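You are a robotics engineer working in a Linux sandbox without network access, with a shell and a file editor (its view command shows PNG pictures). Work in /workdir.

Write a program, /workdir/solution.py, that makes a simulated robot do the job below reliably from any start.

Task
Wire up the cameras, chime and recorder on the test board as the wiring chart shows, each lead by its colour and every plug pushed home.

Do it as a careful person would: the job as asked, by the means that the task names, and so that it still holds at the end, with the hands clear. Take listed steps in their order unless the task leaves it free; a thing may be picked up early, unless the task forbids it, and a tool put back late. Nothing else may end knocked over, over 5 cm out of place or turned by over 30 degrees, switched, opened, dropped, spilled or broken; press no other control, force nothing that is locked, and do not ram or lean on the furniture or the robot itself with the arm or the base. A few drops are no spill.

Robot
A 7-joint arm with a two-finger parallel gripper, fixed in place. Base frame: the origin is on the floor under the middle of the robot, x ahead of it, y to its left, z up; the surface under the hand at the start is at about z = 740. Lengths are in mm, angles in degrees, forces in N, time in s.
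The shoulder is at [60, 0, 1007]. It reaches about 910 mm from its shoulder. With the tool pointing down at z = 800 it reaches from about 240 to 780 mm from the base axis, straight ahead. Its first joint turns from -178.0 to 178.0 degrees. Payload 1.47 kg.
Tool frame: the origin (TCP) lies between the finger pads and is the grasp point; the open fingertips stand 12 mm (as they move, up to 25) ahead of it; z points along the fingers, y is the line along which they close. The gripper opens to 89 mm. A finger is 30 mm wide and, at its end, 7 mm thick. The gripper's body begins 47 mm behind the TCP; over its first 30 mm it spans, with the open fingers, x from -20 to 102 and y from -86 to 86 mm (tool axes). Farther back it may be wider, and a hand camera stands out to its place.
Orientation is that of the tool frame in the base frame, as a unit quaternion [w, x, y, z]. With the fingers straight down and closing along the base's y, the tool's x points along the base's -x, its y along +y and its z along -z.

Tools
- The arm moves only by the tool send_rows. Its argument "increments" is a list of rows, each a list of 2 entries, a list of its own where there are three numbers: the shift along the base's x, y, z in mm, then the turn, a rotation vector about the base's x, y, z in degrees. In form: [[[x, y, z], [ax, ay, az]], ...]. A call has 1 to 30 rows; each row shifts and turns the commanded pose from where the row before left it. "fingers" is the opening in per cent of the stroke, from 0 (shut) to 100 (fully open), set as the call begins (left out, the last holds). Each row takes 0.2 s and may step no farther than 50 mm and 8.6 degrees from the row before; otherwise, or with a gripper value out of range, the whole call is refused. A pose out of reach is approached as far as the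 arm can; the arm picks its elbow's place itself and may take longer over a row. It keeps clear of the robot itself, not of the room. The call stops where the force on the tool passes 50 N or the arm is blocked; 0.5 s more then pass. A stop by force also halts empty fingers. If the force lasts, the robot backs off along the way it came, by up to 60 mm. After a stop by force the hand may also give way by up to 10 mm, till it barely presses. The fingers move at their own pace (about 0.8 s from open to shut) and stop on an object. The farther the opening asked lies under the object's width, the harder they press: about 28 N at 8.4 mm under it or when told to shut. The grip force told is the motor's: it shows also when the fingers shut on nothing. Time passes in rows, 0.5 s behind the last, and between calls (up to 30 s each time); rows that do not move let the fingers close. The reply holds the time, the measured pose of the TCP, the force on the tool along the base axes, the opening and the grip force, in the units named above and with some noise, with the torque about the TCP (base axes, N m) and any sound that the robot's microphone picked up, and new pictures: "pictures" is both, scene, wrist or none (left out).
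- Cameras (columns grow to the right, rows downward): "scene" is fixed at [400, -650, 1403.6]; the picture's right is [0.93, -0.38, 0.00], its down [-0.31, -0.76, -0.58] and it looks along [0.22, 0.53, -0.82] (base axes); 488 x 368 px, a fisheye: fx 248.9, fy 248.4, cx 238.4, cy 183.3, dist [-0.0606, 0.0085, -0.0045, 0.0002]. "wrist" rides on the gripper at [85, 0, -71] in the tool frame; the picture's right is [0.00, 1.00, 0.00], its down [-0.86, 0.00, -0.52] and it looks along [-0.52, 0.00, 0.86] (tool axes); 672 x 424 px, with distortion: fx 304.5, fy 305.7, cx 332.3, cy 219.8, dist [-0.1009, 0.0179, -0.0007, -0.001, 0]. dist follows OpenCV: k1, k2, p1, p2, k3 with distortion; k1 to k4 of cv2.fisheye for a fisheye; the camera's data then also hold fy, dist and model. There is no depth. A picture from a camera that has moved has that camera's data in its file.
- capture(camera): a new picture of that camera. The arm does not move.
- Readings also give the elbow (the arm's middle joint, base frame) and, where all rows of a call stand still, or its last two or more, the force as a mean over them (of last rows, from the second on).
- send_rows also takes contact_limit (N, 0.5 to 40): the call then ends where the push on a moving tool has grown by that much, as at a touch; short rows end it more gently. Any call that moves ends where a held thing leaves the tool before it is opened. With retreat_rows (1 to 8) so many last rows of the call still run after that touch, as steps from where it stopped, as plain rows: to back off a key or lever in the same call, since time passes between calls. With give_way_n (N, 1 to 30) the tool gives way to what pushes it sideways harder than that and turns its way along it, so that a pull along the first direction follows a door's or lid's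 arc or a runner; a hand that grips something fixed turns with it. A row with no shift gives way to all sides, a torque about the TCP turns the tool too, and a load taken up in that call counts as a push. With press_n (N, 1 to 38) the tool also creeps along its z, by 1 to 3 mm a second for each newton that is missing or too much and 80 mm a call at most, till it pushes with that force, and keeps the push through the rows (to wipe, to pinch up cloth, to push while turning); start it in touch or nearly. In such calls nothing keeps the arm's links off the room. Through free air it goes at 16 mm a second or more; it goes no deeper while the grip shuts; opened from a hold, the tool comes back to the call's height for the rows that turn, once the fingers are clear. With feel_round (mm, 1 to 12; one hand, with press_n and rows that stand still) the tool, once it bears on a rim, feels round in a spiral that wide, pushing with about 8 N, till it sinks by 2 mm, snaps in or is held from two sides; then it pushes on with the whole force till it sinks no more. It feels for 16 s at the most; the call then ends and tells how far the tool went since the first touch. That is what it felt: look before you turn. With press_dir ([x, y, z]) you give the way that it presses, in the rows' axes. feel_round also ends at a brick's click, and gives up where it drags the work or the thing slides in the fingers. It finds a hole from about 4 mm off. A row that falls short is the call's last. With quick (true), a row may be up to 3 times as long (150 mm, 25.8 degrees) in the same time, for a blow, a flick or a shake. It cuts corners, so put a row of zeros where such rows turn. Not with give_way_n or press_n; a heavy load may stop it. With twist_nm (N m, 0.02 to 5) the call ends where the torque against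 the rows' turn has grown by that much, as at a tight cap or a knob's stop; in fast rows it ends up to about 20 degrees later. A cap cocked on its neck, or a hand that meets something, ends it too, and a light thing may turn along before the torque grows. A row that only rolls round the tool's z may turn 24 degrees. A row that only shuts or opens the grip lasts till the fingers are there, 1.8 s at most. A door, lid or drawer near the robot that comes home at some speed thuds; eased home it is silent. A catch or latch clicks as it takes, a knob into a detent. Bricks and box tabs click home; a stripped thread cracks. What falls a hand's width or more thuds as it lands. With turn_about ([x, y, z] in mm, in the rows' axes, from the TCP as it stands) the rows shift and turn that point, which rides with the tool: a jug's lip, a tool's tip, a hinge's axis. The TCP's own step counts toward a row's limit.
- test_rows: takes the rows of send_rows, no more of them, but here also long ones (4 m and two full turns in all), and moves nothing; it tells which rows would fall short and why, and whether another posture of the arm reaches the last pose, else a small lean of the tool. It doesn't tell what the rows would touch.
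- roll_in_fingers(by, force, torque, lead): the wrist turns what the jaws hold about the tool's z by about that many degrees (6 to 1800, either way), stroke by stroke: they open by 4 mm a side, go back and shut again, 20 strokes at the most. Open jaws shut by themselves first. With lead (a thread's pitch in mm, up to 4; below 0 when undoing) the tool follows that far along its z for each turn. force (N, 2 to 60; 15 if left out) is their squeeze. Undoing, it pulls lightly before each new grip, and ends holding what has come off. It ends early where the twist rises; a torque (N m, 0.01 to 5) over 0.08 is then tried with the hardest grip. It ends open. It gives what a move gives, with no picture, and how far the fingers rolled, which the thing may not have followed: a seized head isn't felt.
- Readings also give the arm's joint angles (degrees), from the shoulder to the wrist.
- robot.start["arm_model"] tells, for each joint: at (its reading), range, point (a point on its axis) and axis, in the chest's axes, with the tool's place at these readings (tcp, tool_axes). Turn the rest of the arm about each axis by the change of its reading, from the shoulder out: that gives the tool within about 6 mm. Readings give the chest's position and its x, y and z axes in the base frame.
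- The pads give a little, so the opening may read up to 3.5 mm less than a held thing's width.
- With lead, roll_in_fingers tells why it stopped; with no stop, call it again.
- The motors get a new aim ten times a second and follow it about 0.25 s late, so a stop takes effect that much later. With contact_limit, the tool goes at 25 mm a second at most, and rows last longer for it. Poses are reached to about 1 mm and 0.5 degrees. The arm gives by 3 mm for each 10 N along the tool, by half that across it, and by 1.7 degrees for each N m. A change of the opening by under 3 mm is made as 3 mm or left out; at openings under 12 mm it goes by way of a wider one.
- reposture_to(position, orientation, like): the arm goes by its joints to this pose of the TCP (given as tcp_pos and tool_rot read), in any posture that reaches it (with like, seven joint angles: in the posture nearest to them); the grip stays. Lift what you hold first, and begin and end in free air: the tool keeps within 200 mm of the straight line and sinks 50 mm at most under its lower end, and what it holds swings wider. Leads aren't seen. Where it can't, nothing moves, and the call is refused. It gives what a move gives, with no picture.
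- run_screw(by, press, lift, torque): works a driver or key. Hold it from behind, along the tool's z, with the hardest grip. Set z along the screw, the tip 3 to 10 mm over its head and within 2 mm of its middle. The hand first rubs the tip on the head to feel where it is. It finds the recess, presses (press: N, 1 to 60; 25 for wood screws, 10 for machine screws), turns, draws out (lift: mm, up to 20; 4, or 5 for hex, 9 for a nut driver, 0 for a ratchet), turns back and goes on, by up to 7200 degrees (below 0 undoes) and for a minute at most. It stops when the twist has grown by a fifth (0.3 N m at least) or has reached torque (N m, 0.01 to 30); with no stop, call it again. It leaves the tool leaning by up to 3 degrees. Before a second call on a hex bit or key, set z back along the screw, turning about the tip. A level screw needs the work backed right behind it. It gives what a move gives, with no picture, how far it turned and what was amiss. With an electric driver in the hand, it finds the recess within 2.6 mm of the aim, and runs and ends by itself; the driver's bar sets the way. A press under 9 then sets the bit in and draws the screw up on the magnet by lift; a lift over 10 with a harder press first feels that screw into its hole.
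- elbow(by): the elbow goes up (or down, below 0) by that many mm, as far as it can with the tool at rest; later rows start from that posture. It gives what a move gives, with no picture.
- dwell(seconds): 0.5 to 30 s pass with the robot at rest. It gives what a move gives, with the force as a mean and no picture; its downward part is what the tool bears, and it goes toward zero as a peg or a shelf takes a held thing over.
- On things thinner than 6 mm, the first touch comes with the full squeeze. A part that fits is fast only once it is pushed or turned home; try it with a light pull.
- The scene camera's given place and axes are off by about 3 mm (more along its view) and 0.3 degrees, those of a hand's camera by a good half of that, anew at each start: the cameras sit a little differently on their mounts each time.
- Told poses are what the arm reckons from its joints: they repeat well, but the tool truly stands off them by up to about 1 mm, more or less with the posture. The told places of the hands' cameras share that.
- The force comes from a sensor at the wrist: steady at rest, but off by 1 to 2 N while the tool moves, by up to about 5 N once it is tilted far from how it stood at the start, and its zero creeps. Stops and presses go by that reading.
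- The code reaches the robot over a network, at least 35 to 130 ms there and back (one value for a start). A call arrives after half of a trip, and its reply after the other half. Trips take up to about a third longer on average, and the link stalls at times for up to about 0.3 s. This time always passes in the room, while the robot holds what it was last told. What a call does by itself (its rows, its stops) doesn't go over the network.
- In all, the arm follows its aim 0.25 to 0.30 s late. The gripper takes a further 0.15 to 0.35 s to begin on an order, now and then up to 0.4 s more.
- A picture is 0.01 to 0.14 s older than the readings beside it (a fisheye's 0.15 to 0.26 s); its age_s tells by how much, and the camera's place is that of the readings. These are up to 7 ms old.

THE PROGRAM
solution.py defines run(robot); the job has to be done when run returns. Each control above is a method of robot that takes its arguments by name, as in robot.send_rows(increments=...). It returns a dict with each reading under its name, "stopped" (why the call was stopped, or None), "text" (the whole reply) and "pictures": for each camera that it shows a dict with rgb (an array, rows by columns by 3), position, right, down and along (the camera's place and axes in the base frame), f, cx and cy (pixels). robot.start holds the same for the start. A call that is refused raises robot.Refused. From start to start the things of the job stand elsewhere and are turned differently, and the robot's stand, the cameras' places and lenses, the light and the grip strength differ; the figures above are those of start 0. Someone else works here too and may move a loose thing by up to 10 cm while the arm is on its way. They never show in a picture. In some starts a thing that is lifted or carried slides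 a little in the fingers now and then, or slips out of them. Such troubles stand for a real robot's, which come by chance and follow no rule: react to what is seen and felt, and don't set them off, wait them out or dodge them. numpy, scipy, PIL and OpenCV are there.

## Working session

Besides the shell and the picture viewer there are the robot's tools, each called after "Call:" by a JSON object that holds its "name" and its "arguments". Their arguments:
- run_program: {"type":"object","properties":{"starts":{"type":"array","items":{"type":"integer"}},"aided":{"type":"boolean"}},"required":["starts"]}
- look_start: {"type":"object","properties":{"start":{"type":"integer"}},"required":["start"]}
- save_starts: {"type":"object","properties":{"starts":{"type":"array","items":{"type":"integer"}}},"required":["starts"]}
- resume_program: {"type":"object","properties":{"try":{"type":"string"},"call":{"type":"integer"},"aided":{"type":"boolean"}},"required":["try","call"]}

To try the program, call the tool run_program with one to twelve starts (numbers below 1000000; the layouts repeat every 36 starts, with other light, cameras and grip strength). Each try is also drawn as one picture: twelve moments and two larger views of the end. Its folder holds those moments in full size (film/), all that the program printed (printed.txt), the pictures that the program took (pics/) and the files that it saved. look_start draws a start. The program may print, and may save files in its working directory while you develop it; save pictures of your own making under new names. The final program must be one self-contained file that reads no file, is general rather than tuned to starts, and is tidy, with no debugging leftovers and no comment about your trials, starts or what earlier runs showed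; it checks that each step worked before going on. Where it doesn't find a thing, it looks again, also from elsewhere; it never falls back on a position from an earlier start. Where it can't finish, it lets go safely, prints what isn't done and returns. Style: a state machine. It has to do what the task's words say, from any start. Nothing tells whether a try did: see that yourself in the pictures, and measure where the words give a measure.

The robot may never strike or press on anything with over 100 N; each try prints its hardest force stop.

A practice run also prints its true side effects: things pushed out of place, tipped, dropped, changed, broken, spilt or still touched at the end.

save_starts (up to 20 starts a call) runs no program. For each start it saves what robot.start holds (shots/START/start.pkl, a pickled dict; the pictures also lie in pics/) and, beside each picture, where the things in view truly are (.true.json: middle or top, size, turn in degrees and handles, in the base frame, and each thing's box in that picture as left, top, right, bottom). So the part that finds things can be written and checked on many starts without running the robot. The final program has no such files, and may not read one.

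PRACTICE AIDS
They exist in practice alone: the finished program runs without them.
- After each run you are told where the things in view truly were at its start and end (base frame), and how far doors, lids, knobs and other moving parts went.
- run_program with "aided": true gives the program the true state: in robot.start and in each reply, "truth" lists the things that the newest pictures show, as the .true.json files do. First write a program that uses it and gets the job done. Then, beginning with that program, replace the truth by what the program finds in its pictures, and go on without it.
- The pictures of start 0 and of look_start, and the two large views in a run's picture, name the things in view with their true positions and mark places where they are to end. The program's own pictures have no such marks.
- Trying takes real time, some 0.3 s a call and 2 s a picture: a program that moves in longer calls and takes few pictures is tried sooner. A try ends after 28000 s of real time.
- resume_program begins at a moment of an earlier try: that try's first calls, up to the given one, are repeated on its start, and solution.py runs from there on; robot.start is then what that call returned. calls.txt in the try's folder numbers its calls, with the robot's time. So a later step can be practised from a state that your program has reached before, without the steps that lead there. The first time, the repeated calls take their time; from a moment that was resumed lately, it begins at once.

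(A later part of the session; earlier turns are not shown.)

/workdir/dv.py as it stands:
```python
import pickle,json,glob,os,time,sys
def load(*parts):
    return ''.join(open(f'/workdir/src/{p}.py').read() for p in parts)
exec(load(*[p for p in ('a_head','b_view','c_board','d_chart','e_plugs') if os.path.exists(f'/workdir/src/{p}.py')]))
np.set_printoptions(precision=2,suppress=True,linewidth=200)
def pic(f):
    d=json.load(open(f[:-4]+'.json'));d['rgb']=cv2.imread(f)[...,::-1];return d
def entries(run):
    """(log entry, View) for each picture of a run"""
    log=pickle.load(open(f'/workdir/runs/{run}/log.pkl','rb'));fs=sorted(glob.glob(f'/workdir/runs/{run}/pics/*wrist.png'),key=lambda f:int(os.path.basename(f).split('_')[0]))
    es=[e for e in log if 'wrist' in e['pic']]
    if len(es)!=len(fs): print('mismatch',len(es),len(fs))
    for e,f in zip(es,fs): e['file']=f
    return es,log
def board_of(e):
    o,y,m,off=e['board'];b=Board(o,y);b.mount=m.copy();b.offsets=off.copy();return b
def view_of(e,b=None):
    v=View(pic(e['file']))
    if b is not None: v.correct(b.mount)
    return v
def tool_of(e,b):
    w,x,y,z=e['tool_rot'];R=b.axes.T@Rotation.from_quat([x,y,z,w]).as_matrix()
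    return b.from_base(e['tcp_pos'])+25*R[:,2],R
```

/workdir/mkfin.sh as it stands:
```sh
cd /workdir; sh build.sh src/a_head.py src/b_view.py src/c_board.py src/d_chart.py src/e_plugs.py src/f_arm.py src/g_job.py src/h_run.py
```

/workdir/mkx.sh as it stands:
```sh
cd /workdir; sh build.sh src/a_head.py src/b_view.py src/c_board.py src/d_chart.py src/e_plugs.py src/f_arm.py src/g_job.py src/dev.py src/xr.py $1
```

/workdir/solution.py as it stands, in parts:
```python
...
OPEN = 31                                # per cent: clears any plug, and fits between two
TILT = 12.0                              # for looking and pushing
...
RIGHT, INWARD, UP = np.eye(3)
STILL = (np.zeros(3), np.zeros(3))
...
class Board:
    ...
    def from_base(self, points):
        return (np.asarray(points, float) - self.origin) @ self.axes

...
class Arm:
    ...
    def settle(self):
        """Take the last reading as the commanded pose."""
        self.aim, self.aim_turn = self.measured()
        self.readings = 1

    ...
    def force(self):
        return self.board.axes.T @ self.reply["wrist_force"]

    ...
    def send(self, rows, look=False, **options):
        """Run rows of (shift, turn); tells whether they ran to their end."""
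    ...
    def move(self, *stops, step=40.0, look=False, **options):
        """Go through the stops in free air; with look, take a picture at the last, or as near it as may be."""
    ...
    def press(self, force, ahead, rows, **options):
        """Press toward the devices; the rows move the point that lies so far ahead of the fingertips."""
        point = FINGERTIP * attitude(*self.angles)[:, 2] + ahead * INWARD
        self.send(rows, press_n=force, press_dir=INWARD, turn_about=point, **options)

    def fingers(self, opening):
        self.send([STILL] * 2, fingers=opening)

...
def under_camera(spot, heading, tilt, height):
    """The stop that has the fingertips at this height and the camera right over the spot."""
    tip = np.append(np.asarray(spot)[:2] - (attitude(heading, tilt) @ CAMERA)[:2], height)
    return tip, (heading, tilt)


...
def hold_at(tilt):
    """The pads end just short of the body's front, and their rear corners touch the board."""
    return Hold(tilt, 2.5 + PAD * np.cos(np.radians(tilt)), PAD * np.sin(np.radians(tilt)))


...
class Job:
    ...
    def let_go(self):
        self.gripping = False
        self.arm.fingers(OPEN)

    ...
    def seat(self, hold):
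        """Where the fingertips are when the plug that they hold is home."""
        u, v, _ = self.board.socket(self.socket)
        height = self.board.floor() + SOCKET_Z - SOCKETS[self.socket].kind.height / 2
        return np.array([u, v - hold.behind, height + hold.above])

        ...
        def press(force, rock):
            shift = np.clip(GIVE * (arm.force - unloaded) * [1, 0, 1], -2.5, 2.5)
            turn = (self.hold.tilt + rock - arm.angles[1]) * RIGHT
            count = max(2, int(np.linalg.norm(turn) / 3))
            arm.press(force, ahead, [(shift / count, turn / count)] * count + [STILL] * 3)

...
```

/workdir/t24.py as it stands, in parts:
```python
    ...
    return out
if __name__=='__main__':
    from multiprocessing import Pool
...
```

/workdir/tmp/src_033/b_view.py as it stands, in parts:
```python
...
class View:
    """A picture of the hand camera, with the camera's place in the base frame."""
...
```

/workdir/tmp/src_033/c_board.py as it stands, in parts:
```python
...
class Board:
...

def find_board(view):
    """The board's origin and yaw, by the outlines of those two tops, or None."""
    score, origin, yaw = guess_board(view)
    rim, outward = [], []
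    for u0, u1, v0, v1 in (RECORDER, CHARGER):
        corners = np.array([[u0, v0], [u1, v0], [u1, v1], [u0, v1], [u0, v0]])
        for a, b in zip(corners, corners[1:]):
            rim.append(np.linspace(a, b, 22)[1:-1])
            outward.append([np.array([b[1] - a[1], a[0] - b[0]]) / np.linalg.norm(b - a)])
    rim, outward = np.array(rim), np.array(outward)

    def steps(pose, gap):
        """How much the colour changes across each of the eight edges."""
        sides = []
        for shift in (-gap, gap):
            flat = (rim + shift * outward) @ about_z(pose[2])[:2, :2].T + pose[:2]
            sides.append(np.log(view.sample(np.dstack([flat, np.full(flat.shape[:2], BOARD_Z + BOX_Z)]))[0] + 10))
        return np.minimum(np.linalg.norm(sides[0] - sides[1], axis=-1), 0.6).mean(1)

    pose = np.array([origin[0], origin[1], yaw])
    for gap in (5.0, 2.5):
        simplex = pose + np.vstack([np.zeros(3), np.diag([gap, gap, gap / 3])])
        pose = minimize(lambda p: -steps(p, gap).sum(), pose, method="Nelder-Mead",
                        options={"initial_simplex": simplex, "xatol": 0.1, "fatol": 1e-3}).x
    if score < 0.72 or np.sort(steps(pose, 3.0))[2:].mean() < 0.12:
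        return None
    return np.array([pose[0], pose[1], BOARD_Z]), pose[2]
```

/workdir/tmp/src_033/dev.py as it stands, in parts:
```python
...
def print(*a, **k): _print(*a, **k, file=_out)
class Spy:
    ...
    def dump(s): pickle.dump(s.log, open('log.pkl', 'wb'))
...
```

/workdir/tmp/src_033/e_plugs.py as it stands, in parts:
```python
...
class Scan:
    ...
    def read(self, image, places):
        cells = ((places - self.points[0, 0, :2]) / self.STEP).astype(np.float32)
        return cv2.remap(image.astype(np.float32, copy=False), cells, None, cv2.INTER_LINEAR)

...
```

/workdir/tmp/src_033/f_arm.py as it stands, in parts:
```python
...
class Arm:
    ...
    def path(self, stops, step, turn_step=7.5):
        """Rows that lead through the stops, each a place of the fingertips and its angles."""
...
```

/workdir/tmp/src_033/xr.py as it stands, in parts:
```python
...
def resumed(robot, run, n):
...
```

```bash
cd /workdir && cat > src/x3.py <<'E'

def run(robot):
    spy, job, _ = resumed(robot, '028_start418', 226)
    a, b = job.arm, job.board
    a.settle()
    def show(label, name='red usb plug'):
        r = spy.capture(camera='wrist')
        near = [t for t in r.get('truth') or [] if name == t['name']]
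        _print(label, 'F', a.tip.round(1), 'f', a.force.round(), a.heard, [(b.from_base(t['centre']).round(1).tolist(), round(t['yaw'] - b.yaw), t['tilt']) for t in near])
        return round(near[0]['yaw'] - b.yaw) if near else 0
    a.move(under_camera([-30, -22], 90, TILT, 75), look=True)
    show('start')
    for i in range(12):
        spy.dwell(seconds=30)
        if i % 2: yaw = show('dwell %d' % i)
    for socket, name, y in ((4, 'red usb plug', yaw), (2, 'white usb plug', 0)):
        job.socket = socket
        job.hold = hold_at(3)
        tip, angles = job.seat(job.hold) + np.radians(y) * 26 * RIGHT, (90 + y, 3)
        a.move((tip + 35 * UP, angles), fingers=OPEN)
        a.move((tip, angles), step=5, contact_limit=4)
        a.fingers(0); job.gripping = True; a.heard = ''
        show('gripped', name)
        for f in (10, 20):
            a.press(f, 26, [STILL] * 4); show('push %d' % f, name)
        a.press(1, 26, [STILL] * 4)
        for f in (3, 6, 9, 12, 16):
            a.send([STILL] * 4, press_n=f, press_dir=-INWARD); show('pull %d' % f, name)
            if a.tip[1] < tip[1] - 6: break
        job.let_go()
        a.move((a.tip + [0, -5, 40], a.angles))
    spy.dump()
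E
sh mkx.sh src/x3.py; wc -l solution.py
```

```text
1247 solution.py
```

Call:
{"name": "resume_program", "arguments": {"try": "028_start418", "call": 226, "aided": true}}

```text
start 418: the program ran to its end; ended at 925 s after 58 calls; force stops 0; side effects: none; picture: runs/036_start418/film.png
truly, at the start (base frame, mm): black lead middle [300.0, 587.0, 750.0]; black usb plug middle [235.0, 683.0, 752.0], turned 44.0 degrees; black small usb plug middle [206.0, 655.0, 752.0], turned 44.0 degrees; white lead middle [243.0, 531.0, 750.0]; white usb plug middle [177.0, 627.0, 752.0], turned 44.0 degrees; white small usb plug middle [149.0, 599.0, 752.0], turned 44.0 degrees; red lead middle [446.0, 380.0, 750.0]; red usb plug middle [381.0, 476.0, 752.0], turned 44.0 degrees; red round plug middle [352.0, 448.0, 753.0], turned 44.0 degrees; blue lead middle [649.0, 229.0, 751.0]; blue network plug middle [582.0, 327.0, 754.0], turned 44.0 degrees; blue network plug middle [553.0, 299.0, 754.0], turned 44.0 degrees; yellow lead middle [591.0, 173.0, 751.0]; yellow network plug middle [524.0, 271.0, 754.0], turned 44.0 degrees; yellow network plug middle [496.0, 243.0, 754.0], turned 44.0 degrees
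truly, at the end (base frame, mm): black lead middle [364.0, 581.0, 767.0]; black usb plug middle [476.0, 546.0, 786.0], turned -45.0 degrees; white lead middle [333.0, 526.0, 760.0]; white usb plug middle [445.0, 564.0, 771.0], turned -49.0 degrees; white small usb plug middle [379.0, 643.0, 786.0], turned -45.0 degrees; red lead middle [514.0, 395.0, 758.0]; red usb plug middle [496.0, 511.0, 753.0], turned -23.0 degrees; red round plug middle [559.0, 462.0, 786.0], turned -46.0 degrees; blue lead middle [674.0, 301.0, 765.0]; blue network plug middle [595.0, 430.0, 786.0], turned -44.0 degrees; yellow lead middle [639.0, 284.0, 766.0]; test board middle [489.0, 463.0, 799.0], turned -45.0 degrees; light switch rocker middle [484.0, 838.0, 1193.0], turned to 7.0 degrees (shut -7.0, open 7.0)
truly, parts that move: light switch rocker turns from -7 (shut) to 7 (open) degrees: 7 at the start, 7 to 7 on the way, 7 at the end
start F [-29.  -85.4  74. ] f [-0. -0.  0.]  [([-28.4, -12.9, 38.0], 5, 91)]
dwell 1 F [-29.  -85.4  74. ] f [-0. -0.  0.]  [([-28.4, -12.9, 38.0], 5, 91)]
dwell 3 F [-29.  -85.4  74. ] f [-0. -0.  0.]  [([-28.4, -12.9, 38.0], 5, 91)]
dwell 5 F [-29.  -85.4  74. ] f [-0. -0.  0.]  [([-28.4, -12.9, 38.0], 5, 91)]
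dwell 7 F [-29.  -85.4  74. ] f [-0. -0.  0.]  [([-28.4, -12.9, 38.0], 5, 91)]
dwell 9 F [-29.  -85.4  74. ] f [-0. -0.  0.]  [([-28.4, -12.9, 38.0], 5, 91)]
dwell 11 F [-29.  -85.4  74. ] f [-0. -0.  0.]  [([-28.4, -12.9, 38.0], 5, 91)]
gripped F [-28.2 -16.4  35. ] f [-1. -0.  1.]  [([-28.4, -12.9, 38.0], 5, 91)]
push 10 F [-28.1 -16.2  35.2] f [ -2. -10.   4.]  [([-28.4, -12.9, 38.0], 5, 90)]
push 20 F [-28.3 -16.2  35.5] f [ -1. -21.   8.]  [([-28.4, -12.9, 38.0], 5, 90)]
pull 3 F [-28.2 -16.4  34.9] f [-2.  3.  1.]  [([-28.4, -12.9, 38.0], 5, 91)]
pull 6 F [-28.1 -16.3  34.9] f [-2.  6.  1.]  [([-28.4, -12.9, 38.0], 5, 91)]
pull 9 F [-28.  -17.   34.9] f [-2.  8.  0.]  [([-29.1, -13.6, 38.0], 5, 91)]
pull 12 F [-27.3 -24.   34.9] f [-1. -1.  1.] : pop [([-27.7, -20.7, 38.0], 5, 91)]
gripped F [-104.   -17.4   34.6] f [ 1. -0.  1.]  [([-104.8, -12.9, 38.0], 0, 91)]
push 10 F [-104.2  -16.4   34.7] f [ 2. -9.  5.]  [([-104.1, -12.2, 38.0], 0, 90)]
push 20 F [-104.3  -16.3   34.8] f [  3. -20.   9.]  [([-104.1, -12.2, 38.0], 0, 90)]
pull 3 F [-104.2  -16.4   34.5] f [0. 2. 0.]  [([-104.1, -12.2, 38.0], 0, 91)]
pull 6 F [-104.2  -16.7   34.5] f [-0.  5.  0.]  [([-104.1, -12.2, 38.0], 0, 91)]
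pull 9 F [-104.   -18.1   34.5] f [-1.  8.  0.]  [([-104.1, -13.6, 38.0], 0, 91)]
pull 12 F [-104.2  -25.    34.4] f [ 0. -1.  1.] : pop [([-104.1, -20.7, 38.0], 0, 91)]
```

```bash
cd /workdir && sh mkfin.sh && cmp solution.py tmp/solution_033.py && echo same
```

```text
same
```

Call:
{"name": "run_program", "arguments": {"starts": [494,495,496,497,498,499,500,501,502,503,511,516]}}

```text
start 494: the program ran to its end; ended at 521 s after 223 calls; force stops 0; side effects: none; picture: runs/037_start494/film.png
truly, at the start (base frame, mm): black lead middle [326.0, 542.0, 750.0]; black usb plug middle [258.0, 636.0, 752.0], turned 46.0 degrees; black small usb plug middle [230.0, 607.0, 752.0], turned 46.0 degrees; white lead middle [271.0, 485.0, 750.0]; white usb plug middle [202.0, 579.0, 752.0], turned 46.0 degrees; white small usb plug middle [175.0, 550.0, 752.0], turned 46.0 degrees; red lead middle [478.0, 340.0, 750.0]; red usb plug middle [410.0, 434.0, 752.0], turned 46.0 degrees; red round plug middle [382.0, 405.0, 753.0], turned 46.0 degrees; blue lead middle [686.0, 195.0, 751.0]; blue network plug middle [615.0, 291.0, 754.0], turned 46.0 degrees; blue network plug middle [588.0, 262.0, 754.0], turned 46.0 degrees; yellow lead middle [630.0, 138.0, 751.0]; yellow network plug middle [560.0, 233.0, 754.0], turned 46.0 degrees; yellow network plug middle [532.0, 205.0, 754.0], turned 46.0 degrees
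truly, at the end (base frame, mm): black lead middle [398.0, 551.0, 767.0]; black usb plug middle [507.0, 514.0, 786.0], turned -46.0 degrees; black small usb plug middle [336.0, 685.0, 786.0], turned -45.0 degrees; white lead middle [371.0, 495.0, 766.0]; white usb plug middle [481.0, 540.0, 786.0], turned -45.0 degrees; white small usb plug middle [411.0, 611.0, 786.0], turned -45.0 degrees; red lead middle [540.0, 375.0, 767.0]; red usb plug middle [534.0, 487.0, 786.0], turned -43.0 degrees; red round plug middle [591.0, 431.0, 786.0], turned -45.0 degrees; blue lead middle [705.0, 270.0, 765.0]; blue network plug middle [627.0, 399.0, 786.0], turned -45.0 degrees; blue network plug middle [786.0, 241.0, 786.0], turned -45.0 degrees; yellow lead middle [671.0, 253.0, 766.0]; yellow network plug middle [658.0, 368.0, 786.0], turned -45.0 degrees; yellow network plug middle [722.0, 304.0, 785.0], turned -45.0 degrees; test board middle [521.0, 431.0, 799.0], turned -45.0 degrees
truly, parts that move: light switch rocker turns from -7 (shut) to 7 (open) degrees: 7 at the start, 7 to 7 on the way, 7 at the end
All ten plugs are home.

start 495: the program ran to its end; ended at 534 s after 234 calls; force stops 0; side effects: none; picture: runs/037_start495/film.png
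truly, at the start (base frame, mm): black lead middle [225.0, 493.0, 750.0]; black usb plug middle [159.0, 588.0, 752.0], turned 44.0 degrees; black small usb plug middle [131.0, 560.0, 752.0], turned 44.0 degrees; white lead middle [168.0, 437.0, 750.0]; white usb plug middle [102.0, 532.0, 752.0], turned 44.0 degrees; white small usb plug middle [73.0, 504.0, 752.0], turned 44.0 degrees; red lead middle [371.0, 286.0, 750.0]; red usb plug middle [305.0, 382.0, 752.0], turned 44.0 degrees; red round plug middle [276.0, 354.0, 753.0], turned 44.0 degrees; blue lead middle [574.0, 136.0, 751.0]; blue network plug middle [506.0, 233.0, 754.0], turned 44.0 degrees; blue network plug middle [478.0, 205.0, 754.0], turned 44.0 degrees; yellow lead middle [517.0, 80.0, 751.0]; yellow network plug middle [449.0, 177.0, 754.0], turned 44.0 degrees; yellow network plug middle [421.0, 149.0, 754.0], turned 44.0 degrees; test board middle [402.0, 361.0, 799.0], turned -46.0 degrees
truly, at the end (base frame, mm): black lead middle [307.0, 503.0, 768.0]; black usb plug middle [415.0, 466.0, 786.0], turned -45.0 degrees; black small usb plug middle [243.0, 637.0, 786.0], turned -45.0 degrees; white lead middle [278.0, 446.0, 766.0]; white usb plug middle [389.0, 492.0, 786.0], turned -45.0 degrees; white small usb plug middle [318.0, 563.0, 786.0], turned -45.0 degrees; red lead middle [447.0, 326.0, 766.0]; red usb plug middle [441.0, 439.0, 786.0], turned -41.0 degrees; red round plug middle [498.0, 383.0, 786.0], turned -46.0 degrees; blue lead middle [612.0, 222.0, 765.0]; blue network plug middle [534.0, 351.0, 786.0], turned -45.0 degrees; blue network plug middle [692.0, 193.0, 786.0], turned -45.0 degrees; yellow lead middle [578.0, 204.0, 766.0]; yellow network plug middle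 [565.0, 319.0, 786.0], turned -45.0 degrees; yellow network plug middle [629.0, 256.0, 786.0], turned -45.0 degrees; test board middle [428.0, 383.0, 799.0], turned -45.0 degrees
truly, parts that move: light switch rocker turns from -7 (shut) to 7 (open) degrees: 7 at the start, 7 to 7 on the way, 7 at the end
All ten plugs are home.

start 496: the program ran to its end; ended at 512 s after 223 calls; force stops 0; side effects: none; picture: runs/037_start496/film.png
truly, at the start (base frame, mm): black lead middle [232.0, 573.0, 750.0]; black usb plug middle [164.0, 667.0, 752.0], turned 46.0 degrees; black small usb plug middle [136.0, 638.0, 752.0], turned 46.0 degrees; white lead middle [177.0, 516.0, 750.0]; white usb plug middle [108.0, 610.0, 752.0], turned 46.0 degrees; white small usb plug middle [80.0, 581.0, 752.0], turned 46.0 degrees; red lead middle [384.0, 370.0, 750.0]; red usb plug middle [316.0, 464.0, 752.0], turned 46.0 degrees; red round plug middle [288.0, 436.0, 753.0], turned 46.0 degrees; blue lead middle [591.0, 226.0, 751.0]; blue network plug middle [521.0, 321.0, 754.0], turned 46.0 degrees; blue network plug middle [493.0, 293.0, 754.0], turned 46.0 degrees; yellow lead middle [535.0, 168.0, 751.0]; yellow network plug middle [465.0, 264.0, 754.0], turned 46.0 degrees; yellow network plug middle [437.0, 235.0, 754.0], turned 46.0 degrees
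truly, at the end (base frame, mm): black lead middle [297.0, 578.0, 768.0]; black usb plug middle [409.0, 542.0, 786.0], turned -45.0 degrees; black small usb plug middle [238.0, 713.0, 786.0], turned -44.0 degrees; white lead middle [273.0, 523.0, 766.0]; white usb plug middle [383.0, 568.0, 786.0], turned -45.0 degrees; white small usb plug middle [312.0, 639.0, 786.0], turned -45.0 degrees; red lead middle [441.0, 404.0, 767.0]; red usb plug middle [435.0, 516.0, 786.0], turned -45.0 degrees; red round plug middle [493.0, 459.0, 786.0], turned -45.0 degrees; blue lead middle [605.0, 296.0, 765.0]; blue network plug middle [529.0, 426.0, 786.0], turned -44.0 degrees; blue network plug middle [687.0, 268.0, 786.0], turned -45.0 degrees; yellow lead middle [573.0, 280.0, 767.0]; yellow network plug middle [560.0, 395.0, 786.0], turned -45.0 degrees; yellow network plug middle [624.0, 332.0, 786.0], turned -45.0 degrees; test board middle [422.0, 459.0, 799.0], turned -45.0 degrees
All ten plugs are home.

start 497: the program ran to its end; ended at 514 s after 226 calls; force stops 0; side effects: none; picture: runs/037_start497/film.png
truly, at the start (base frame, mm): black lead middle [266.0, 473.0, 750.0]; black usb plug middle [197.0, 566.0, 752.0], turned 46.0 degrees; white lead middle [211.0, 415.0, 750.0]; white usb plug middle [142.0, 508.0, 752.0], turned 46.0 degrees; white small usb plug middle [114.0, 479.0, 752.0], turned 46.0 degrees; red lead middle [419.0, 271.0, 750.0]; red usb plug middle [350.0, 365.0, 752.0], turned 46.0 degrees; red round plug middle [322.0, 336.0, 753.0], turned 46.0 degrees; blue lead middle [627.0, 128.0, 751.0]; blue network plug middle [556.0, 223.0, 754.0], turned 46.0 degrees; blue network plug middle [529.0, 194.0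, 754.0], turned 46.0 degrees; yellow lead middle [571.0, 70.0, 751.0]; yellow network plug middle [501.0, 165.0, 754.0], turned 46.0 degrees; yellow network plug middle [473.0, 136.0, 754.0], turned 46.0 degrees; test board middle [448.0, 347.0, 799.0], turned -44.0 degrees
truly, at the end (base frame, mm): black lead middle [331.0, 477.0, 768.0]; black usb plug middle [440.0, 440.0, 786.0], turned -46.0 degrees; black small usb plug middle [269.0, 611.0, 786.0], turned -45.0 degrees; white lead middle [303.0, 421.0, 766.0]; white usb plug middle [414.0, 466.0, 786.0], turned -45.0 degrees; white small usb plug middle [343.0, 537.0, 786.0], turned -45.0 degrees; red lead middle [472.0, 302.0, 767.0]; red usb plug middle [467.0, 414.0, 786.0], turned -45.0 degrees; red round plug middle [524.0, 357.0, 786.0], turned -46.0 degrees; blue lead middle [638.0, 197.0, 765.0]; blue network plug middle [560.0, 325.0, 786.0], turned -45.0 degrees; blue network plug middle [718.0, 167.0, 786.0], turned -45.0 degrees; yellow lead middle [604.0, 178.0, 767.0]; yellow network plug middle [591.0, 293.0, 786.0], turned -45.0 degrees; yellow network plug middle [655.0, 230.0, 786.0], turned -45.0 degrees; test board middle [454.0, 357.0, 799.0], turned -45.0 degrees
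All ten plugs are home.

start 498: the program ran to its end; ended at 535 s after 229 calls; force stops 0; side effects: none; picture: runs/037_start498/film.png
truly, at the start (base frame, mm): black lead middle [313.0, 450.0, 750.0]; black usb plug middle [251.0, 549.0, 752.0], turned 42.0 degrees; black small usb plug middle [222.0, 522.0, 752.0], turned 42.0 degrees; white lead middle [253.0, 397.0, 750.0]; white usb plug middle [192.0, 495.0, 752.0], turned 42.0 degrees; white small usb plug middle [162.0, 468.0, 752.0], turned 42.0 degrees; red lead middle [450.0, 238.0, 750.0]; red usb plug middle [389.0, 336.0, 752.0], turned 42.0 degrees; red round plug middle [359.0, 310.0, 753.0], turned 42.0 degrees; blue lead middle [647.0, 79.0, 751.0]; blue network plug middle [584.0, 179.0, 754.0], turned 42.0 degrees; blue network plug middle [554.0, 152.0, 754.0], turned 42.0 degrees; yellow lead middle [587.0, 26.0, 751.0]; yellow network plug middle [524.0, 126.0, 754.0], turned 42.0 degrees; yellow network plug middle [494.0, 99.0, 754.0], turned 42.0 degrees
truly, at the end (base frame, mm): black lead middle [375.0, 434.0, 768.0]; black usb plug middle [484.0, 397.0, 786.0], turned -45.0 degrees; black small usb plug middle [313.0, 568.0, 786.0], turned -45.0 degrees; white lead middle [347.0, 377.0, 766.0]; white usb plug middle [457.0, 423.0, 786.0], turned -45.0 degrees; white small usb plug middle [387.0, 493.0, 786.0], turned -45.0 degrees; red lead middle [516.0, 258.0, 766.0]; red usb plug middle [510.0, 370.0, 786.0], turned -44.0 degrees; red round plug middle [567.0, 314.0, 786.0], turned -46.0 degrees; blue lead middle [681.0, 152.0, 765.0]; blue network plug middle [604.0, 281.0, 786.0], turned -45.0 degrees; blue network plug middle [762.0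, 123.0, 786.0], turned -45.0 degrees; yellow lead middle [647.0, 135.0, 767.0]; yellow network plug middle [635.0, 250.0, 786.0], turned -45.0 degrees; yellow network plug middle [698.0, 186.0, 786.0], turned -45.0 degrees; test board middle [497.0, 314.0, 799.0], turned -45.0 degrees
All ten plugs are home.

start 499: the program ran to its end; ended at 517 s after 232 calls; force stops 0; side effects: none; picture: runs/037_start499/film.png
truly, at the start (base frame, mm): black lead middle [262.0, 603.0, 750.0]; black usb plug middle [195.0, 698.0, 752.0], turned 45.0 degrees; black small usb plug middle [167.0, 669.0, 752.0], turned 45.0 degrees; white lead middle [206.0, 546.0, 750.0]; white usb plug middle [139.0, 641.0, 752.0], turned 45.0 degrees; white small usb plug middle [111.0, 613.0, 752.0], turned 45.0 degrees; red lead middle [411.0, 398.0, 750.0]; red usb plug middle [344.0, 493.0, 752.0], turned 45.0 degrees; red round plug middle [316.0, 465.0, 753.0], turned 45.0 degrees; blue lead middle [616.0, 250.0, 751.0]; blue network plug middle [547.0, 347.0, 754.0], turned 45.0 degrees; blue network plug middle [519.0, 318.0, 754.0], turned 45.0 degrees; yellow lead middle [559.0, 193.0, 751.0]; yellow network plug middle [491.0, 290.0, 754.0], turned 45.0 degrees; yellow network plug middle [462.0, 262.0, 754.0], turned 45.0 degrees; test board middle [441.0, 473.0, 799.0], turned -45.0 degrees
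truly, at the end (base frame, mm): black lead middle [337.0, 611.0, 768.0]; black usb plug middle [447.0, 574.0, 786.0], turned -46.0 degrees; black small usb plug middle [276.0, 745.0, 786.0], turned -45.0 degrees; white lead middle [311.0, 555.0, 766.0]; white usb plug middle [422.0, 601.0, 786.0], turned -45.0 degrees; white small usb plug middle [351.0, 671.0, 786.0], turned -45.0 degrees; red lead middle [480.0, 434.0, 766.0]; red usb plug middle [474.0, 547.0, 786.0], turned -41.0 degrees; red round plug middle [531.0, 491.0, 786.0], turned -45.0 degrees; blue lead middle [644.0, 329.0, 765.0]; blue network plug middle [567.0, 459.0, 786.0], turned -44.0 degrees; blue network plug middle [725.0, 300.0, 786.0], turned -45.0 degrees; yellow lead middle [611.0, 312.0, 766.0]; yellow network plug middle [598.0, 428.0, 786.0], turned -45.0 degrees; yellow network plug middle [662.0, 364.0, 786.0], turned -45.0 degrees; test board middle [461.0, 491.0, 799.0], turned -45.0 degrees
truly, parts that move: light switch rocker turns from -7 (shut) to 7 (open) degrees: 7 at the start, 7 to 7 on the way, 7 at the end
All ten plugs are home.

start 500: the program ran to its end; ended at 538 s after 237 calls; force stops 0; side effects: none; picture: runs/037_start500/film.png
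truly, at the start (base frame, mm): black lead middle [197.0, 625.0, 750.0]; black usb plug middle [132.0, 721.0, 752.0], turned 44.0 degrees; black small usb plug middle [103.0, 694.0, 752.0], turned 44.0 degrees; white lead middle [139.0, 570.0, 750.0]; white usb plug middle [74.0, 666.0, 752.0], turned 44.0 degrees; white small usb plug middle [45.0, 638.0, 752.0], turned 44.0 degrees; red lead middle [341.0, 417.0, 750.0]; red usb plug middle [276.0, 513.0, 752.0], turned 44.0 degrees; red round plug middle [247.0, 486.0, 753.0], turned 44.0 degrees; blue lead middle [542.0, 265.0, 751.0]; blue network plug middle [476.0, 363.0, 754.0], turned 44.0 degrees; blue network plug middle [447.0, 335.0, 754.0], turned 44.0 degrees; yellow lead middle [485.0, 210.0, 751.0]; yellow network plug middle [418.0, 308.0, 754.0], turned 44.0 degrees; yellow network plug middle [389.0, 280.0, 754.0], turned 44.0 degrees; test board middle [373.0, 492.0, 799.0], turned -46.0 degrees
truly, at the end (base frame, mm): black lead middle [259.0, 617.0, 768.0]; black usb plug middle [370.0, 582.0, 786.0], turned -45.0 degrees; black small usb plug middle [199.0, 752.0, 786.0], turned -45.0 degrees; white lead middle [233.0, 562.0, 766.0]; white usb plug middle [344.0, 608.0, 786.0], turned -45.0 degrees; white small usb plug middle [273.0, 678.0, 786.0], turned -45.0 degrees; red lead middle [401.0, 443.0, 767.0]; red usb plug middle [396.0, 555.0, 786.0], turned -44.0 degrees; red round plug middle [453.0, 498.0, 786.0], turned -46.0 degrees; blue lead middle [566.0, 336.0, 765.0]; blue network plug middle [489.0, 466.0, 786.0], turned -45.0 degrees; blue network plug middle [648.0, 307.0, 786.0], turned -45.0 degrees; yellow lead middle [533.0, 319.0, 766.0]; yellow network plug middle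 [521.0, 435.0, 786.0], turned -44.0 degrees; yellow network plug middle [584.0, 371.0, 786.0], turned -45.0 degrees; test board middle [383.0, 498.0, 799.0], turned -45.0 degrees
All ten plugs are home.

start 501: the program ran to its end; ended at 541 s after 229 calls; force stops 1, the hardest at 50 N; side effects: none; picture: runs/037_start501/film.png
truly, at the start (base frame, mm): black lead middle [216.0, 576.0, 750.0]; black usb plug middle [146.0, 669.0, 752.0], turned 47.0 degrees; black small usb plug middle [119.0, 640.0, 752.0], turned 47.0 degrees; white lead middle [161.0, 518.0, 750.0]; white usb plug middle [91.0, 611.0, 752.0], turned 47.0 degrees; white small usb plug middle [64.0, 582.0, 752.0], turned 47.0 degrees; red lead middle [370.0, 375.0, 750.0]; red usb plug middle [300.0, 468.0, 752.0], turned 47.0 degrees; red round plug middle [273.0, 440.0, 753.0], turned 47.0 degrees; blue lead middle [578.0, 233.0, 751.0]; blue network plug middle [507.0, 328.0, 754.0], turned 47.0 degrees; blue network plug middle [480.0, 299.0, 754.0], turned 47.0 degrees; yellow lead middle [523.0, 175.0, 751.0]; yellow network plug middle [452.0, 270.0, 754.0], turned 47.0 degrees; yellow network plug middle [425.0, 241.0, 754.0], turned 47.0 degrees
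truly, at the end (base frame, mm): black lead middle [287.0, 589.0, 768.0]; black usb plug middle [398.0, 554.0, 786.0], turned -45.0 degrees; black small usb plug middle [227.0, 724.0, 786.0], turned -43.0 degrees; white lead middle [262.0, 534.0, 766.0]; white usb plug middle [372.0, 580.0, 786.0], turned -45.0 degrees; white small usb plug middle [301.0, 650.0, 786.0], turned -45.0 degrees; red lead middle [430.0, 415.0, 767.0]; red usb plug middle [424.0, 527.0, 786.0], turned -45.0 degrees; red round plug middle [481.0, 470.0, 786.0], turned -45.0 degrees; blue lead middle [595.0, 309.0, 765.0]; blue network plug middle [517.0, 438.0, 786.0], turned -44.0 degrees; blue network plug middle [676.0, 280.0, 786.0], turned -45.0 degrees; yellow lead middle [561.0, 291.0, 766.0]; yellow network plug middle [549.0, 407.0, 786.0], turned -45.0 degrees; yellow network plug middle [612.0, 343.0, 786.0], turned -45.0 degrees; test board middle [411.0, 470.0, 799.0], turned -45.0 degrees
truly, parts that move: light switch rocker turns from -7 (shut) to 7 (open) degrees: 7 at the start, 7 to 7 on the way, 7 at the end
All ten plugs are home.

start 502: the program ran to its end; ended at 83 s after 30 calls; force stops 0; side effects: none; picture: runs/037_start502/film.png
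truly, at the start (base frame, mm): black lead middle [344.0, 548.0, 750.0]; black usb plug middle [280.0, 644.0, 752.0], turned 43.0 degrees; black small usb plug middle [251.0, 617.0, 752.0], turned 43.0 degrees; white lead middle [286.0, 493.0, 750.0]; white usb plug middle [222.0, 590.0, 752.0], turned 43.0 degrees; red lead middle [486.0, 338.0, 750.0]; red usb plug middle [422.0, 435.0, 752.0], turned 43.0 degrees; red round plug middle [393.0, 408.0, 753.0], turned 43.0 degrees; blue lead middle [686.0, 184.0, 751.0]; blue network plug middle [621.0, 283.0, 754.0], turned 43.0 degrees; blue network plug middle [592.0, 255.0, 754.0], turned 43.0 degrees; yellow lead middle [628.0, 129.0, 751.0]; yellow network plug middle [563.0, 228.0, 754.0], turned 43.0 degrees; yellow network plug middle [533.0, 200.0, 754.0], turned 43.0 degrees
truly, at the end (base frame, mm): black lead middle [353.0, 549.0, 750.0]; black usb plug middle [286.0, 643.0, 752.0], turned 46.0 degrees; black small usb plug middle [258.0, 615.0, 752.0], turned 45.0 degrees; white lead middle [297.0, 492.0, 750.0]; white usb plug middle [230.0, 587.0, 752.0], turned 45.0 degrees; white small usb plug middle [201.0, 559.0, 752.0], turned 45.0 degrees; red lead middle [502.0, 343.0, 750.0]; red usb plug middle [435.0, 439.0, 752.0], turned 45.0 degrees; red round plug middle [407.0, 410.0, 754.0], turned 45.0 degrees; blue lead middle [706.0, 195.0, 751.0]; blue network plug middle [638.0, 292.0, 754.0], turned 45.0 degrees; blue network plug middle [609.0, 264.0, 754.0], turned 44.0 degrees; yellow lead middle [649.0, 138.0, 751.0]; yellow network plug middle [581.0, 235.0, 754.0], turned 45.0 degrees; yellow network plug middle [552.0, 207.0, 754.0], turned 45.0 degrees
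Not done: no plug is home in peephole camera, chime, charger A, charger B, charger C, recorder DC, recorder CAM A, recorder CAM B, turret camera, bullet camera

start 503: the program ran to its end; ended at 514 s after 221 calls; force stops 0; side effects: none; picture: runs/037_start503/film.png
truly, at the start (base frame, mm): white lead middle [92.0, 448.0, 750.0]; red lead middle [299.0, 302.0, 750.0]; blue lead middle [506.0, 157.0, 751.0]; blue network plug middle [436.0, 253.0, 754.0], turned 46.0 degrees; blue network plug middle [408.0, 224.0, 754.0], turned 46.0 degrees; yellow lead middle [450.0, 100.0, 751.0]; yellow network plug middle [380.0, 196.0, 754.0], turned 46.0 degrees; yellow network plug middle [352.0, 167.0, 754.0], turned 46.0 degrees
truly, at the end (base frame, mm): black lead middle [222.0, 515.0, 768.0]; black usb plug middle [332.0, 478.0, 786.0], turned -46.0 degrees; black small usb plug middle [161.0, 649.0, 786.0], turned -45.0 degrees; white lead middle [195.0, 458.0, 766.0]; white usb plug middle [306.0, 504.0, 786.0], turned -45.0 degrees; white small usb plug middle [235.0, 575.0, 786.0], turned -45.0 degrees; red lead middle [363.0, 340.0, 766.0]; red usb plug middle [358.0, 452.0, 786.0], turned -45.0 degrees; red round plug middle [415.0, 395.0, 786.0], turned -46.0 degrees; blue lead middle [527.0, 232.0, 765.0]; blue network plug middle [451.0, 363.0, 786.0], turned -45.0 degrees; blue network plug middle [610.0, 204.0, 786.0], turned -45.0 degrees; yellow lead middle [495.0, 216.0, 767.0]; yellow network plug middle [482.0, 332.0, 786.0], turned -44.0 degrees; yellow network plug middle [546.0, 268.0, 786.0], turned -45.0 degrees; test board middle [345.0, 395.0, 799.0], turned -45.0 degrees
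All ten plugs are home.

start 511: the program ran to its end; ended at 544 s after 239 calls; force stops 0; side effects: none; picture: runs/037_start511/film.png
truly, at the start (base frame, mm): black lead middle [225.0, 428.0, 750.0]; black usb plug middle [158.0, 523.0, 752.0], turned 45.0 degrees; black small usb plug middle [130.0, 495.0, 752.0], turned 45.0 degrees; white lead middle [168.0, 372.0, 750.0]; white usb plug middle [101.0, 467.0, 752.0], turned 45.0 degrees; white small usb plug middle [73.0, 439.0, 752.0], turned 45.0 degrees; red lead middle [372.0, 222.0, 750.0]; red usb plug middle [306.0, 317.0, 752.0], turned 45.0 degrees; red round plug middle [277.0, 289.0, 753.0], turned 45.0 degrees; blue lead middle [576.0, 73.0, 751.0]; blue network plug middle [508.0, 170.0, 754.0], turned 45.0 degrees; blue network plug middle [479.0, 142.0, 754.0], turned 45.0 degrees; yellow lead middle [518.0, 16.0, 751.0]; yellow network plug middle [451.0, 113.0, 754.0], turned 45.0 degrees; yellow network plug middle [422.0, 85.0, 754.0], turned 45.0 degrees; light switch rocker middle [413.0, 696.0, 1193.0], turned to 7.0 degrees (shut -7.0, open 7.0)
truly, at the end (base frame, mm): black lead middle [304.0, 436.0, 768.0]; black usb plug middle [411.0, 398.0, 786.0], turned -46.0 degrees; black small usb plug middle [241.0, 569.0, 786.0], turned -45.0 degrees; white lead middle [275.0, 378.0, 767.0]; white usb plug middle [386.0, 424.0, 786.0], turned -45.0 degrees; white small usb plug middle [315.0, 495.0, 786.0], turned -45.0 degrees; red lead middle [443.0, 260.0, 767.0]; red usb plug middle [438.0, 372.0, 786.0], turned -45.0 degrees; red round plug middle [495.0, 315.0, 786.0], turned -46.0 degrees; blue lead middle [608.0, 153.0, 765.0]; blue network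 plug middle [532.0, 282.0, 786.0], turned -44.0 degrees; blue network plug middle [690.0, 124.0, 786.0], turned -45.0 degrees; yellow lead middle [575.0, 136.0, 767.0]; yellow network plug middle [563.0, 252.0, 786.0], turned -45.0 degrees; yellow network plug middle [626.0, 188.0, 787.0], turned -45.0 degrees; test board middle [425.0, 315.0, 799.0], turned -45.0 degrees
truly, parts that move: light switch rocker turns from -7 (shut) to 7 (open) degrees: 7 at the start, 7 to 7 on the way, 7 at the end
All ten plugs are home.

start 516: the program ran to its end; ended at 537 s after 226 calls; force stops 0; side effects: none; picture: runs/037_start516/film.png
truly, at the start (base frame, mm): black lead middle [307.0, 507.0, 750.0]; black usb plug middle [237.0, 600.0, 752.0], turned 47.0 degrees; black small usb plug middle [210.0, 571.0, 752.0], turned 47.0 degrees; white lead middle [252.0, 449.0, 750.0]; red lead middle [460.0, 306.0, 750.0]; red usb plug middle [391.0, 399.0, 752.0], turned 47.0 degrees; red round plug middle [364.0, 370.0, 753.0], turned 47.0 degrees; blue lead middle [669.0, 164.0, 751.0]; blue network plug middle [598.0, 259.0, 754.0], turned 47.0 degrees; blue network plug middle [571.0, 229.0, 754.0], turned 47.0 degrees; yellow lead middle [614.0, 106.0, 751.0]; yellow network plug middle [543.0, 200.0, 754.0], turned 47.0 degrees; yellow network plug middle [516.0, 171.0, 754.0], turned 47.0 degrees; test board middle [489.0, 383.0, 799.0], turned -43.0 degrees
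truly, at the end (base frame, mm): black lead middle [367.0, 510.0, 768.0]; black usb plug middle [477.0, 474.0, 786.0], turned -45.0 degrees; black small usb plug middle [306.0, 645.0, 786.0], turned -45.0 degrees; white lead middle [341.0, 454.0, 766.0]; white usb plug middle [451.0, 500.0, 786.0], turned -45.0 degrees; white small usb plug middle [381.0, 570.0, 786.0], turned -45.0 degrees; red lead middle [509.0, 335.0, 767.0]; red usb plug middle [504.0, 448.0, 786.0], turned -45.0 degrees; red round plug middle [561.0, 390.0, 786.0], turned -45.0 degrees; blue lead middle [675.0, 229.0, 765.0]; blue network plug middle [597.0, 358.0, 786.0], turned -45.0 degrees; blue network plug middle [756.0, 200.0, 786.0], turned -45.0 degrees; yellow lead middle [642.0, 212.0, 766.0]; yellow network plug middle [628.0, 327.0, 786.0], turned -45.0 degrees; yellow network plug middle [692.0, 264.0, 786.0], turned -45.0 degrees; test board middle [491.0, 391.0, 799.0], turned -45.0 degrees
truly, parts that move: light switch rocker turns from -7 (shut) to 7 (open) degrees: 7 at the start, 7 to 7 on the way, 7 at the end
All ten plugs are home.
```

```bash
cd /workdir; cat runs/037_start502/calls.txt | tr '\n' ';'; ls runs/037_start502/pics; python - <<'E'
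import cv2,glob,numpy as np,os
fs=sorted(glob.glob('/workdir/runs/037_start502/pics/*wrist.png'),key=lambda f:int(os.path.basename(f).split('_')[0]))
ims=[cv2.imread(f) for f in fs]
for im,f in zip(ims,fs): cv2.putText(im,os.path.basename(f),(5,20),0,0.7,(0,255,255),2)
while len(ims)%3: ims.append(np.zeros_like(ims[0]))
m=np.vstack([np.hstack(ims[i:i+3]) for i in range(0,len(ims),3)])
cv2.imwrite('/workdir/tmp/a.png',cv2.resize(m,None,fx=0.75,fy=0.75,interpolation=cv2.INTER_AREA))
E
```

```text
1 5.8 s send_rows;2 9.2 s send_rows;3 12.1 s send_rows;4 16.7 s send_rows;5 19.7 s send_rows;6 21.1 s send_rows;7 22.6 s send_rows;8 24.0 s send_rows;9 25.3 s send_rows;10 28.9 s send_rows;11 31.9 s send_rows;12 33.4 s send_rows;13 34.8 s send_rows;14 36.3 s send_rows;15 37.7 s send_rows;16 42.6 s send_rows;17 45.0 s send_rows;18 46.4 s send_rows;19 47.9 s send_rows;20 49.3 s send_rows;21 50.6 s send_rows;22 53.4 s send_rows;23 56.5 s send_rows;24 59.8 s send_rows;25 64.3 s send_rows;26 68.4 s send_rows;27 71.8 s send_rows;28 77.3 s send_rows;29 80.3 s send_rows;30 82.8 s send_rows;000_scene.json
000_scene.png
000_wrist.json
000_wrist.png
001_wrist.json
001_wrist.png
003_wrist.json
003_wrist.png
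004_wrist.json
004_wrist.png
030_wrist.json
030_wrist.png
031_wrist.json
031_wrist.png
033_wrist.json
033_wrist.png
034_wrist.json
034_wrist.png
036_wrist.json
036_wrist.png
037_wrist.json
037_wrist.png
039_wrist.json
039_wrist.png
041_wrist.json
041_wrist.png
```

View /workdir/tmp/a.png

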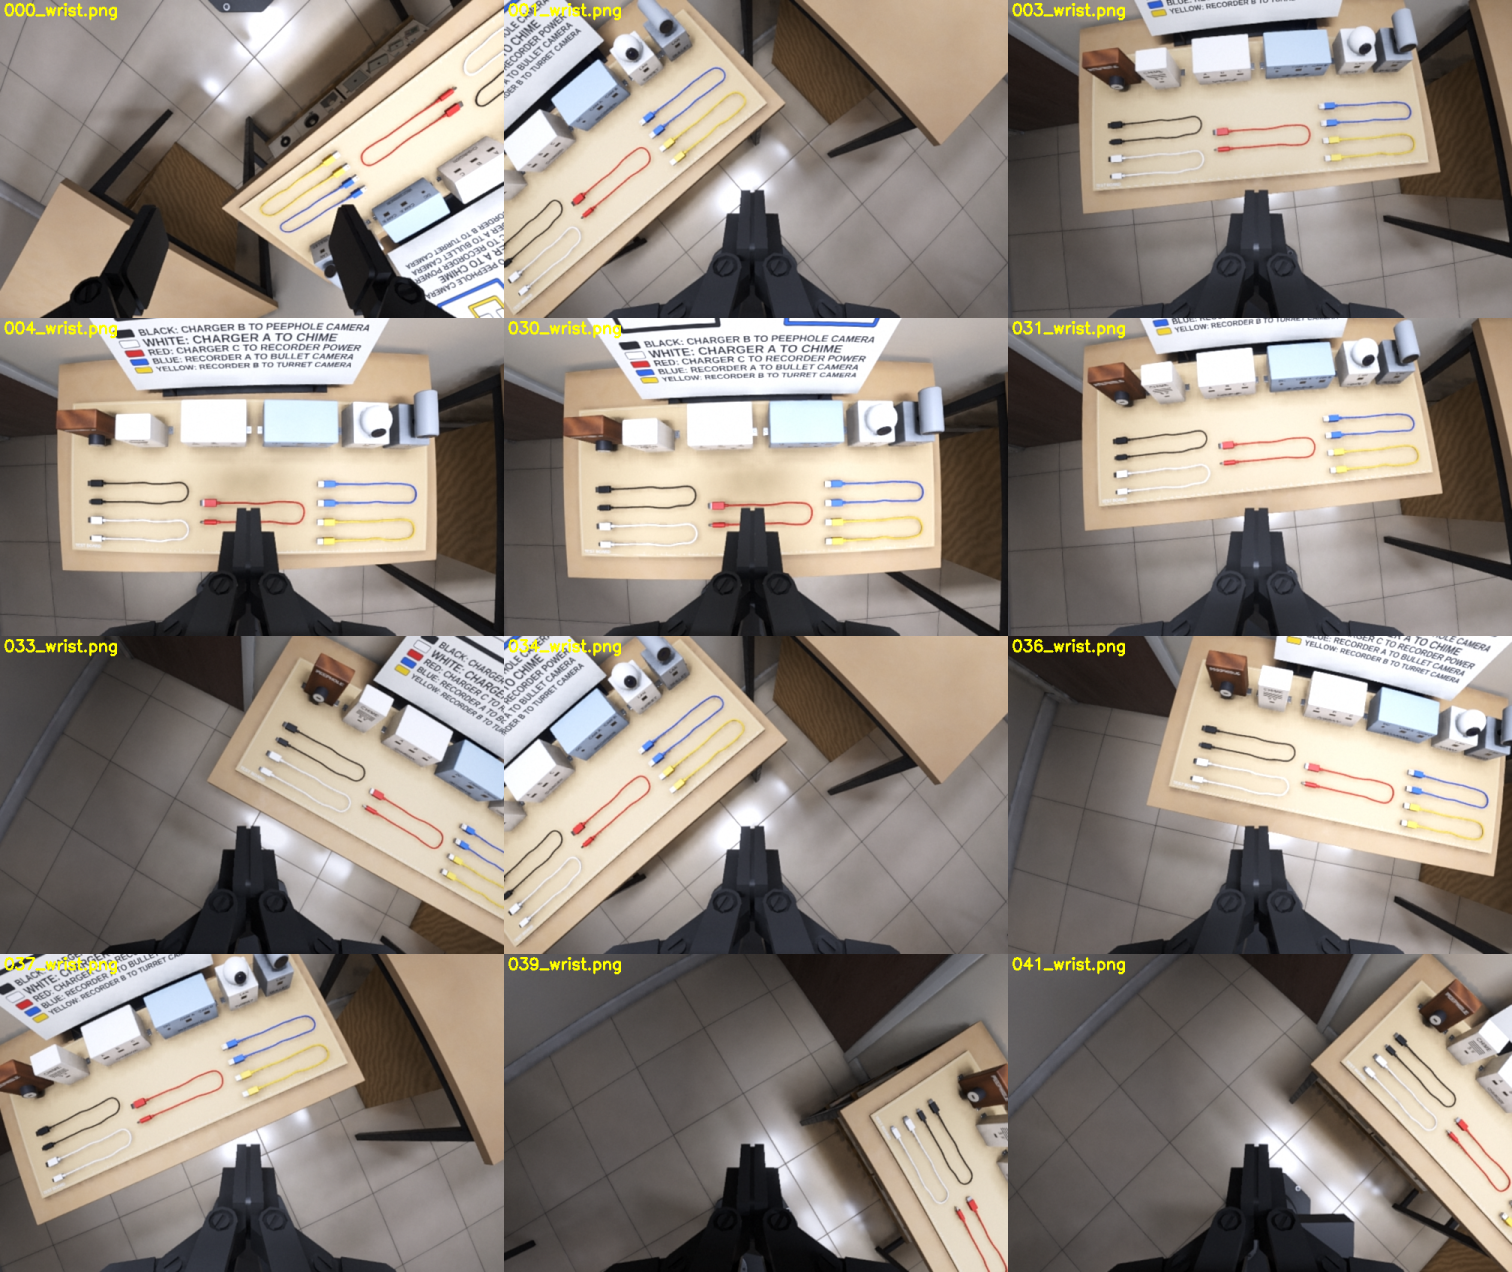

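```bash
cd /workdir && cat > t51.py <<'E'
import sys,glob,os
from dv import *
src=open('src/c_board.py').read()
i=src.index('def find_board'); body=src[i:].replace('def find_board','def fb')
body=body[:body.index('    if score < 0.72')]+"    return score, np.sort(steps(pose,3.0))[2:].mean(), pose, origin, yaw\n"
exec(body)
if __name__=='__main__':
  for f in sorted(glob.glob('/workdir/runs/037_start502/pics/*wrist.png'))[1:]:
    s,e,p,o,y=fb(View(pic(f))); print(os.path.basename(f),round(s,3),round(e,3),p,o,round(y,1))
E
python t51.py; sed -n '/^def guess_board/,$p' src/c_board.py | head -5
```

```text
001_wrist.png 0.716 0.378 [547.57 445.49 -53.43] [542.98 442.13 748.  ] -54.5
003_wrist.png 0.807 0.575 [557.91 452.81 -46.68] [555.52 452.43 748.  ] -47.6
004_wrist.png 0.819 0.553 [559.11 454.01 -46.58] [554.8  447.78 748.  ] -43.5
030_wrist.png 0.693 0.553 [572.85 460.37 -44.45] [568.82 458.23 748.  ] -43.2
031_wrist.png 0.682 0.575 [570.35 460.16 -44.3 ] [560.09 448.16 748.  ] -43.0
033_wrist.png 0.666 0.586 [568.57 462.9  -44.79] [553.34 465.96 748.  ] -48.0
034_wrist.png 0.702 0.59 [570.73 457.01 -45.01] [556.09 446.67 748.  ] -54.1
036_wrist.png 0.613 0.451 [550.52 446.37 -46.96] [545.26 456.57 748.  ] -48.7
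037_wrist.png 0.716 0.578 [569.95 459.44 -45.09] [561.82 452.04 748.  ] -44.9
039_wrist.png 0.618 0.092 [-580.55  534.56   44.61] [-584.3   532.89  748.  ] 46.1
041_wrist.png 0.612 0.1 [-504.07  530.51   45.  ] [-505.36  530.74  748.  ] 44.0
def guess_board(view):
    """The best match for the charger's white and the recorder's pale blue top on the wood, as
    (score, origin, yaw)."""
    step, own = 4.0, np.array([20.0, 10.0, BOX_Z])
    u, v = np.moveaxis(grid(own[:2], *np.eye(2), 168, 88, step), -1, 0)
```

```bash
cd /workdir && nproc && cat > t52.py <<'E'
"""find_board statistics over the high pictures of many runs"""
import sys,glob,os
from t51 import *
from multiprocessing import Pool
cv2.setNumThreads(1)
def one(f):
    p=pic(f)
    s,e,po,o,y=fb(View(p)); return f,s,e,po
if __name__=='__main__':
    fs=[]
    for g in ('017_*','021_*','024_*','025_*','028_*','031_*','033_*','035_*','037_*','023_*'):
        for r in glob.glob('runs/'+g):
            a=sorted(glob.glob(r+'/pics/*wrist.png'),key=lambda f:int(os.path.basename(f).split('_')[0]))
            fs+=[f for f in a[1:] if json.load(open(f[:-4]+'.json'))['position'][2]>1130 and json.load(open(f[:-4]+'.json'))['along'][2]<-0.9]
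    print(len(fs))
    with Pool(4) as p: res=p.map(one,fs)
    pickle.dump(res,open('tmp/fb.pkl','wb'))
E
time python t52.py
```

```text
2
431
real	3m25.547s
user	6m38.777s
sys	0m3.124s
```

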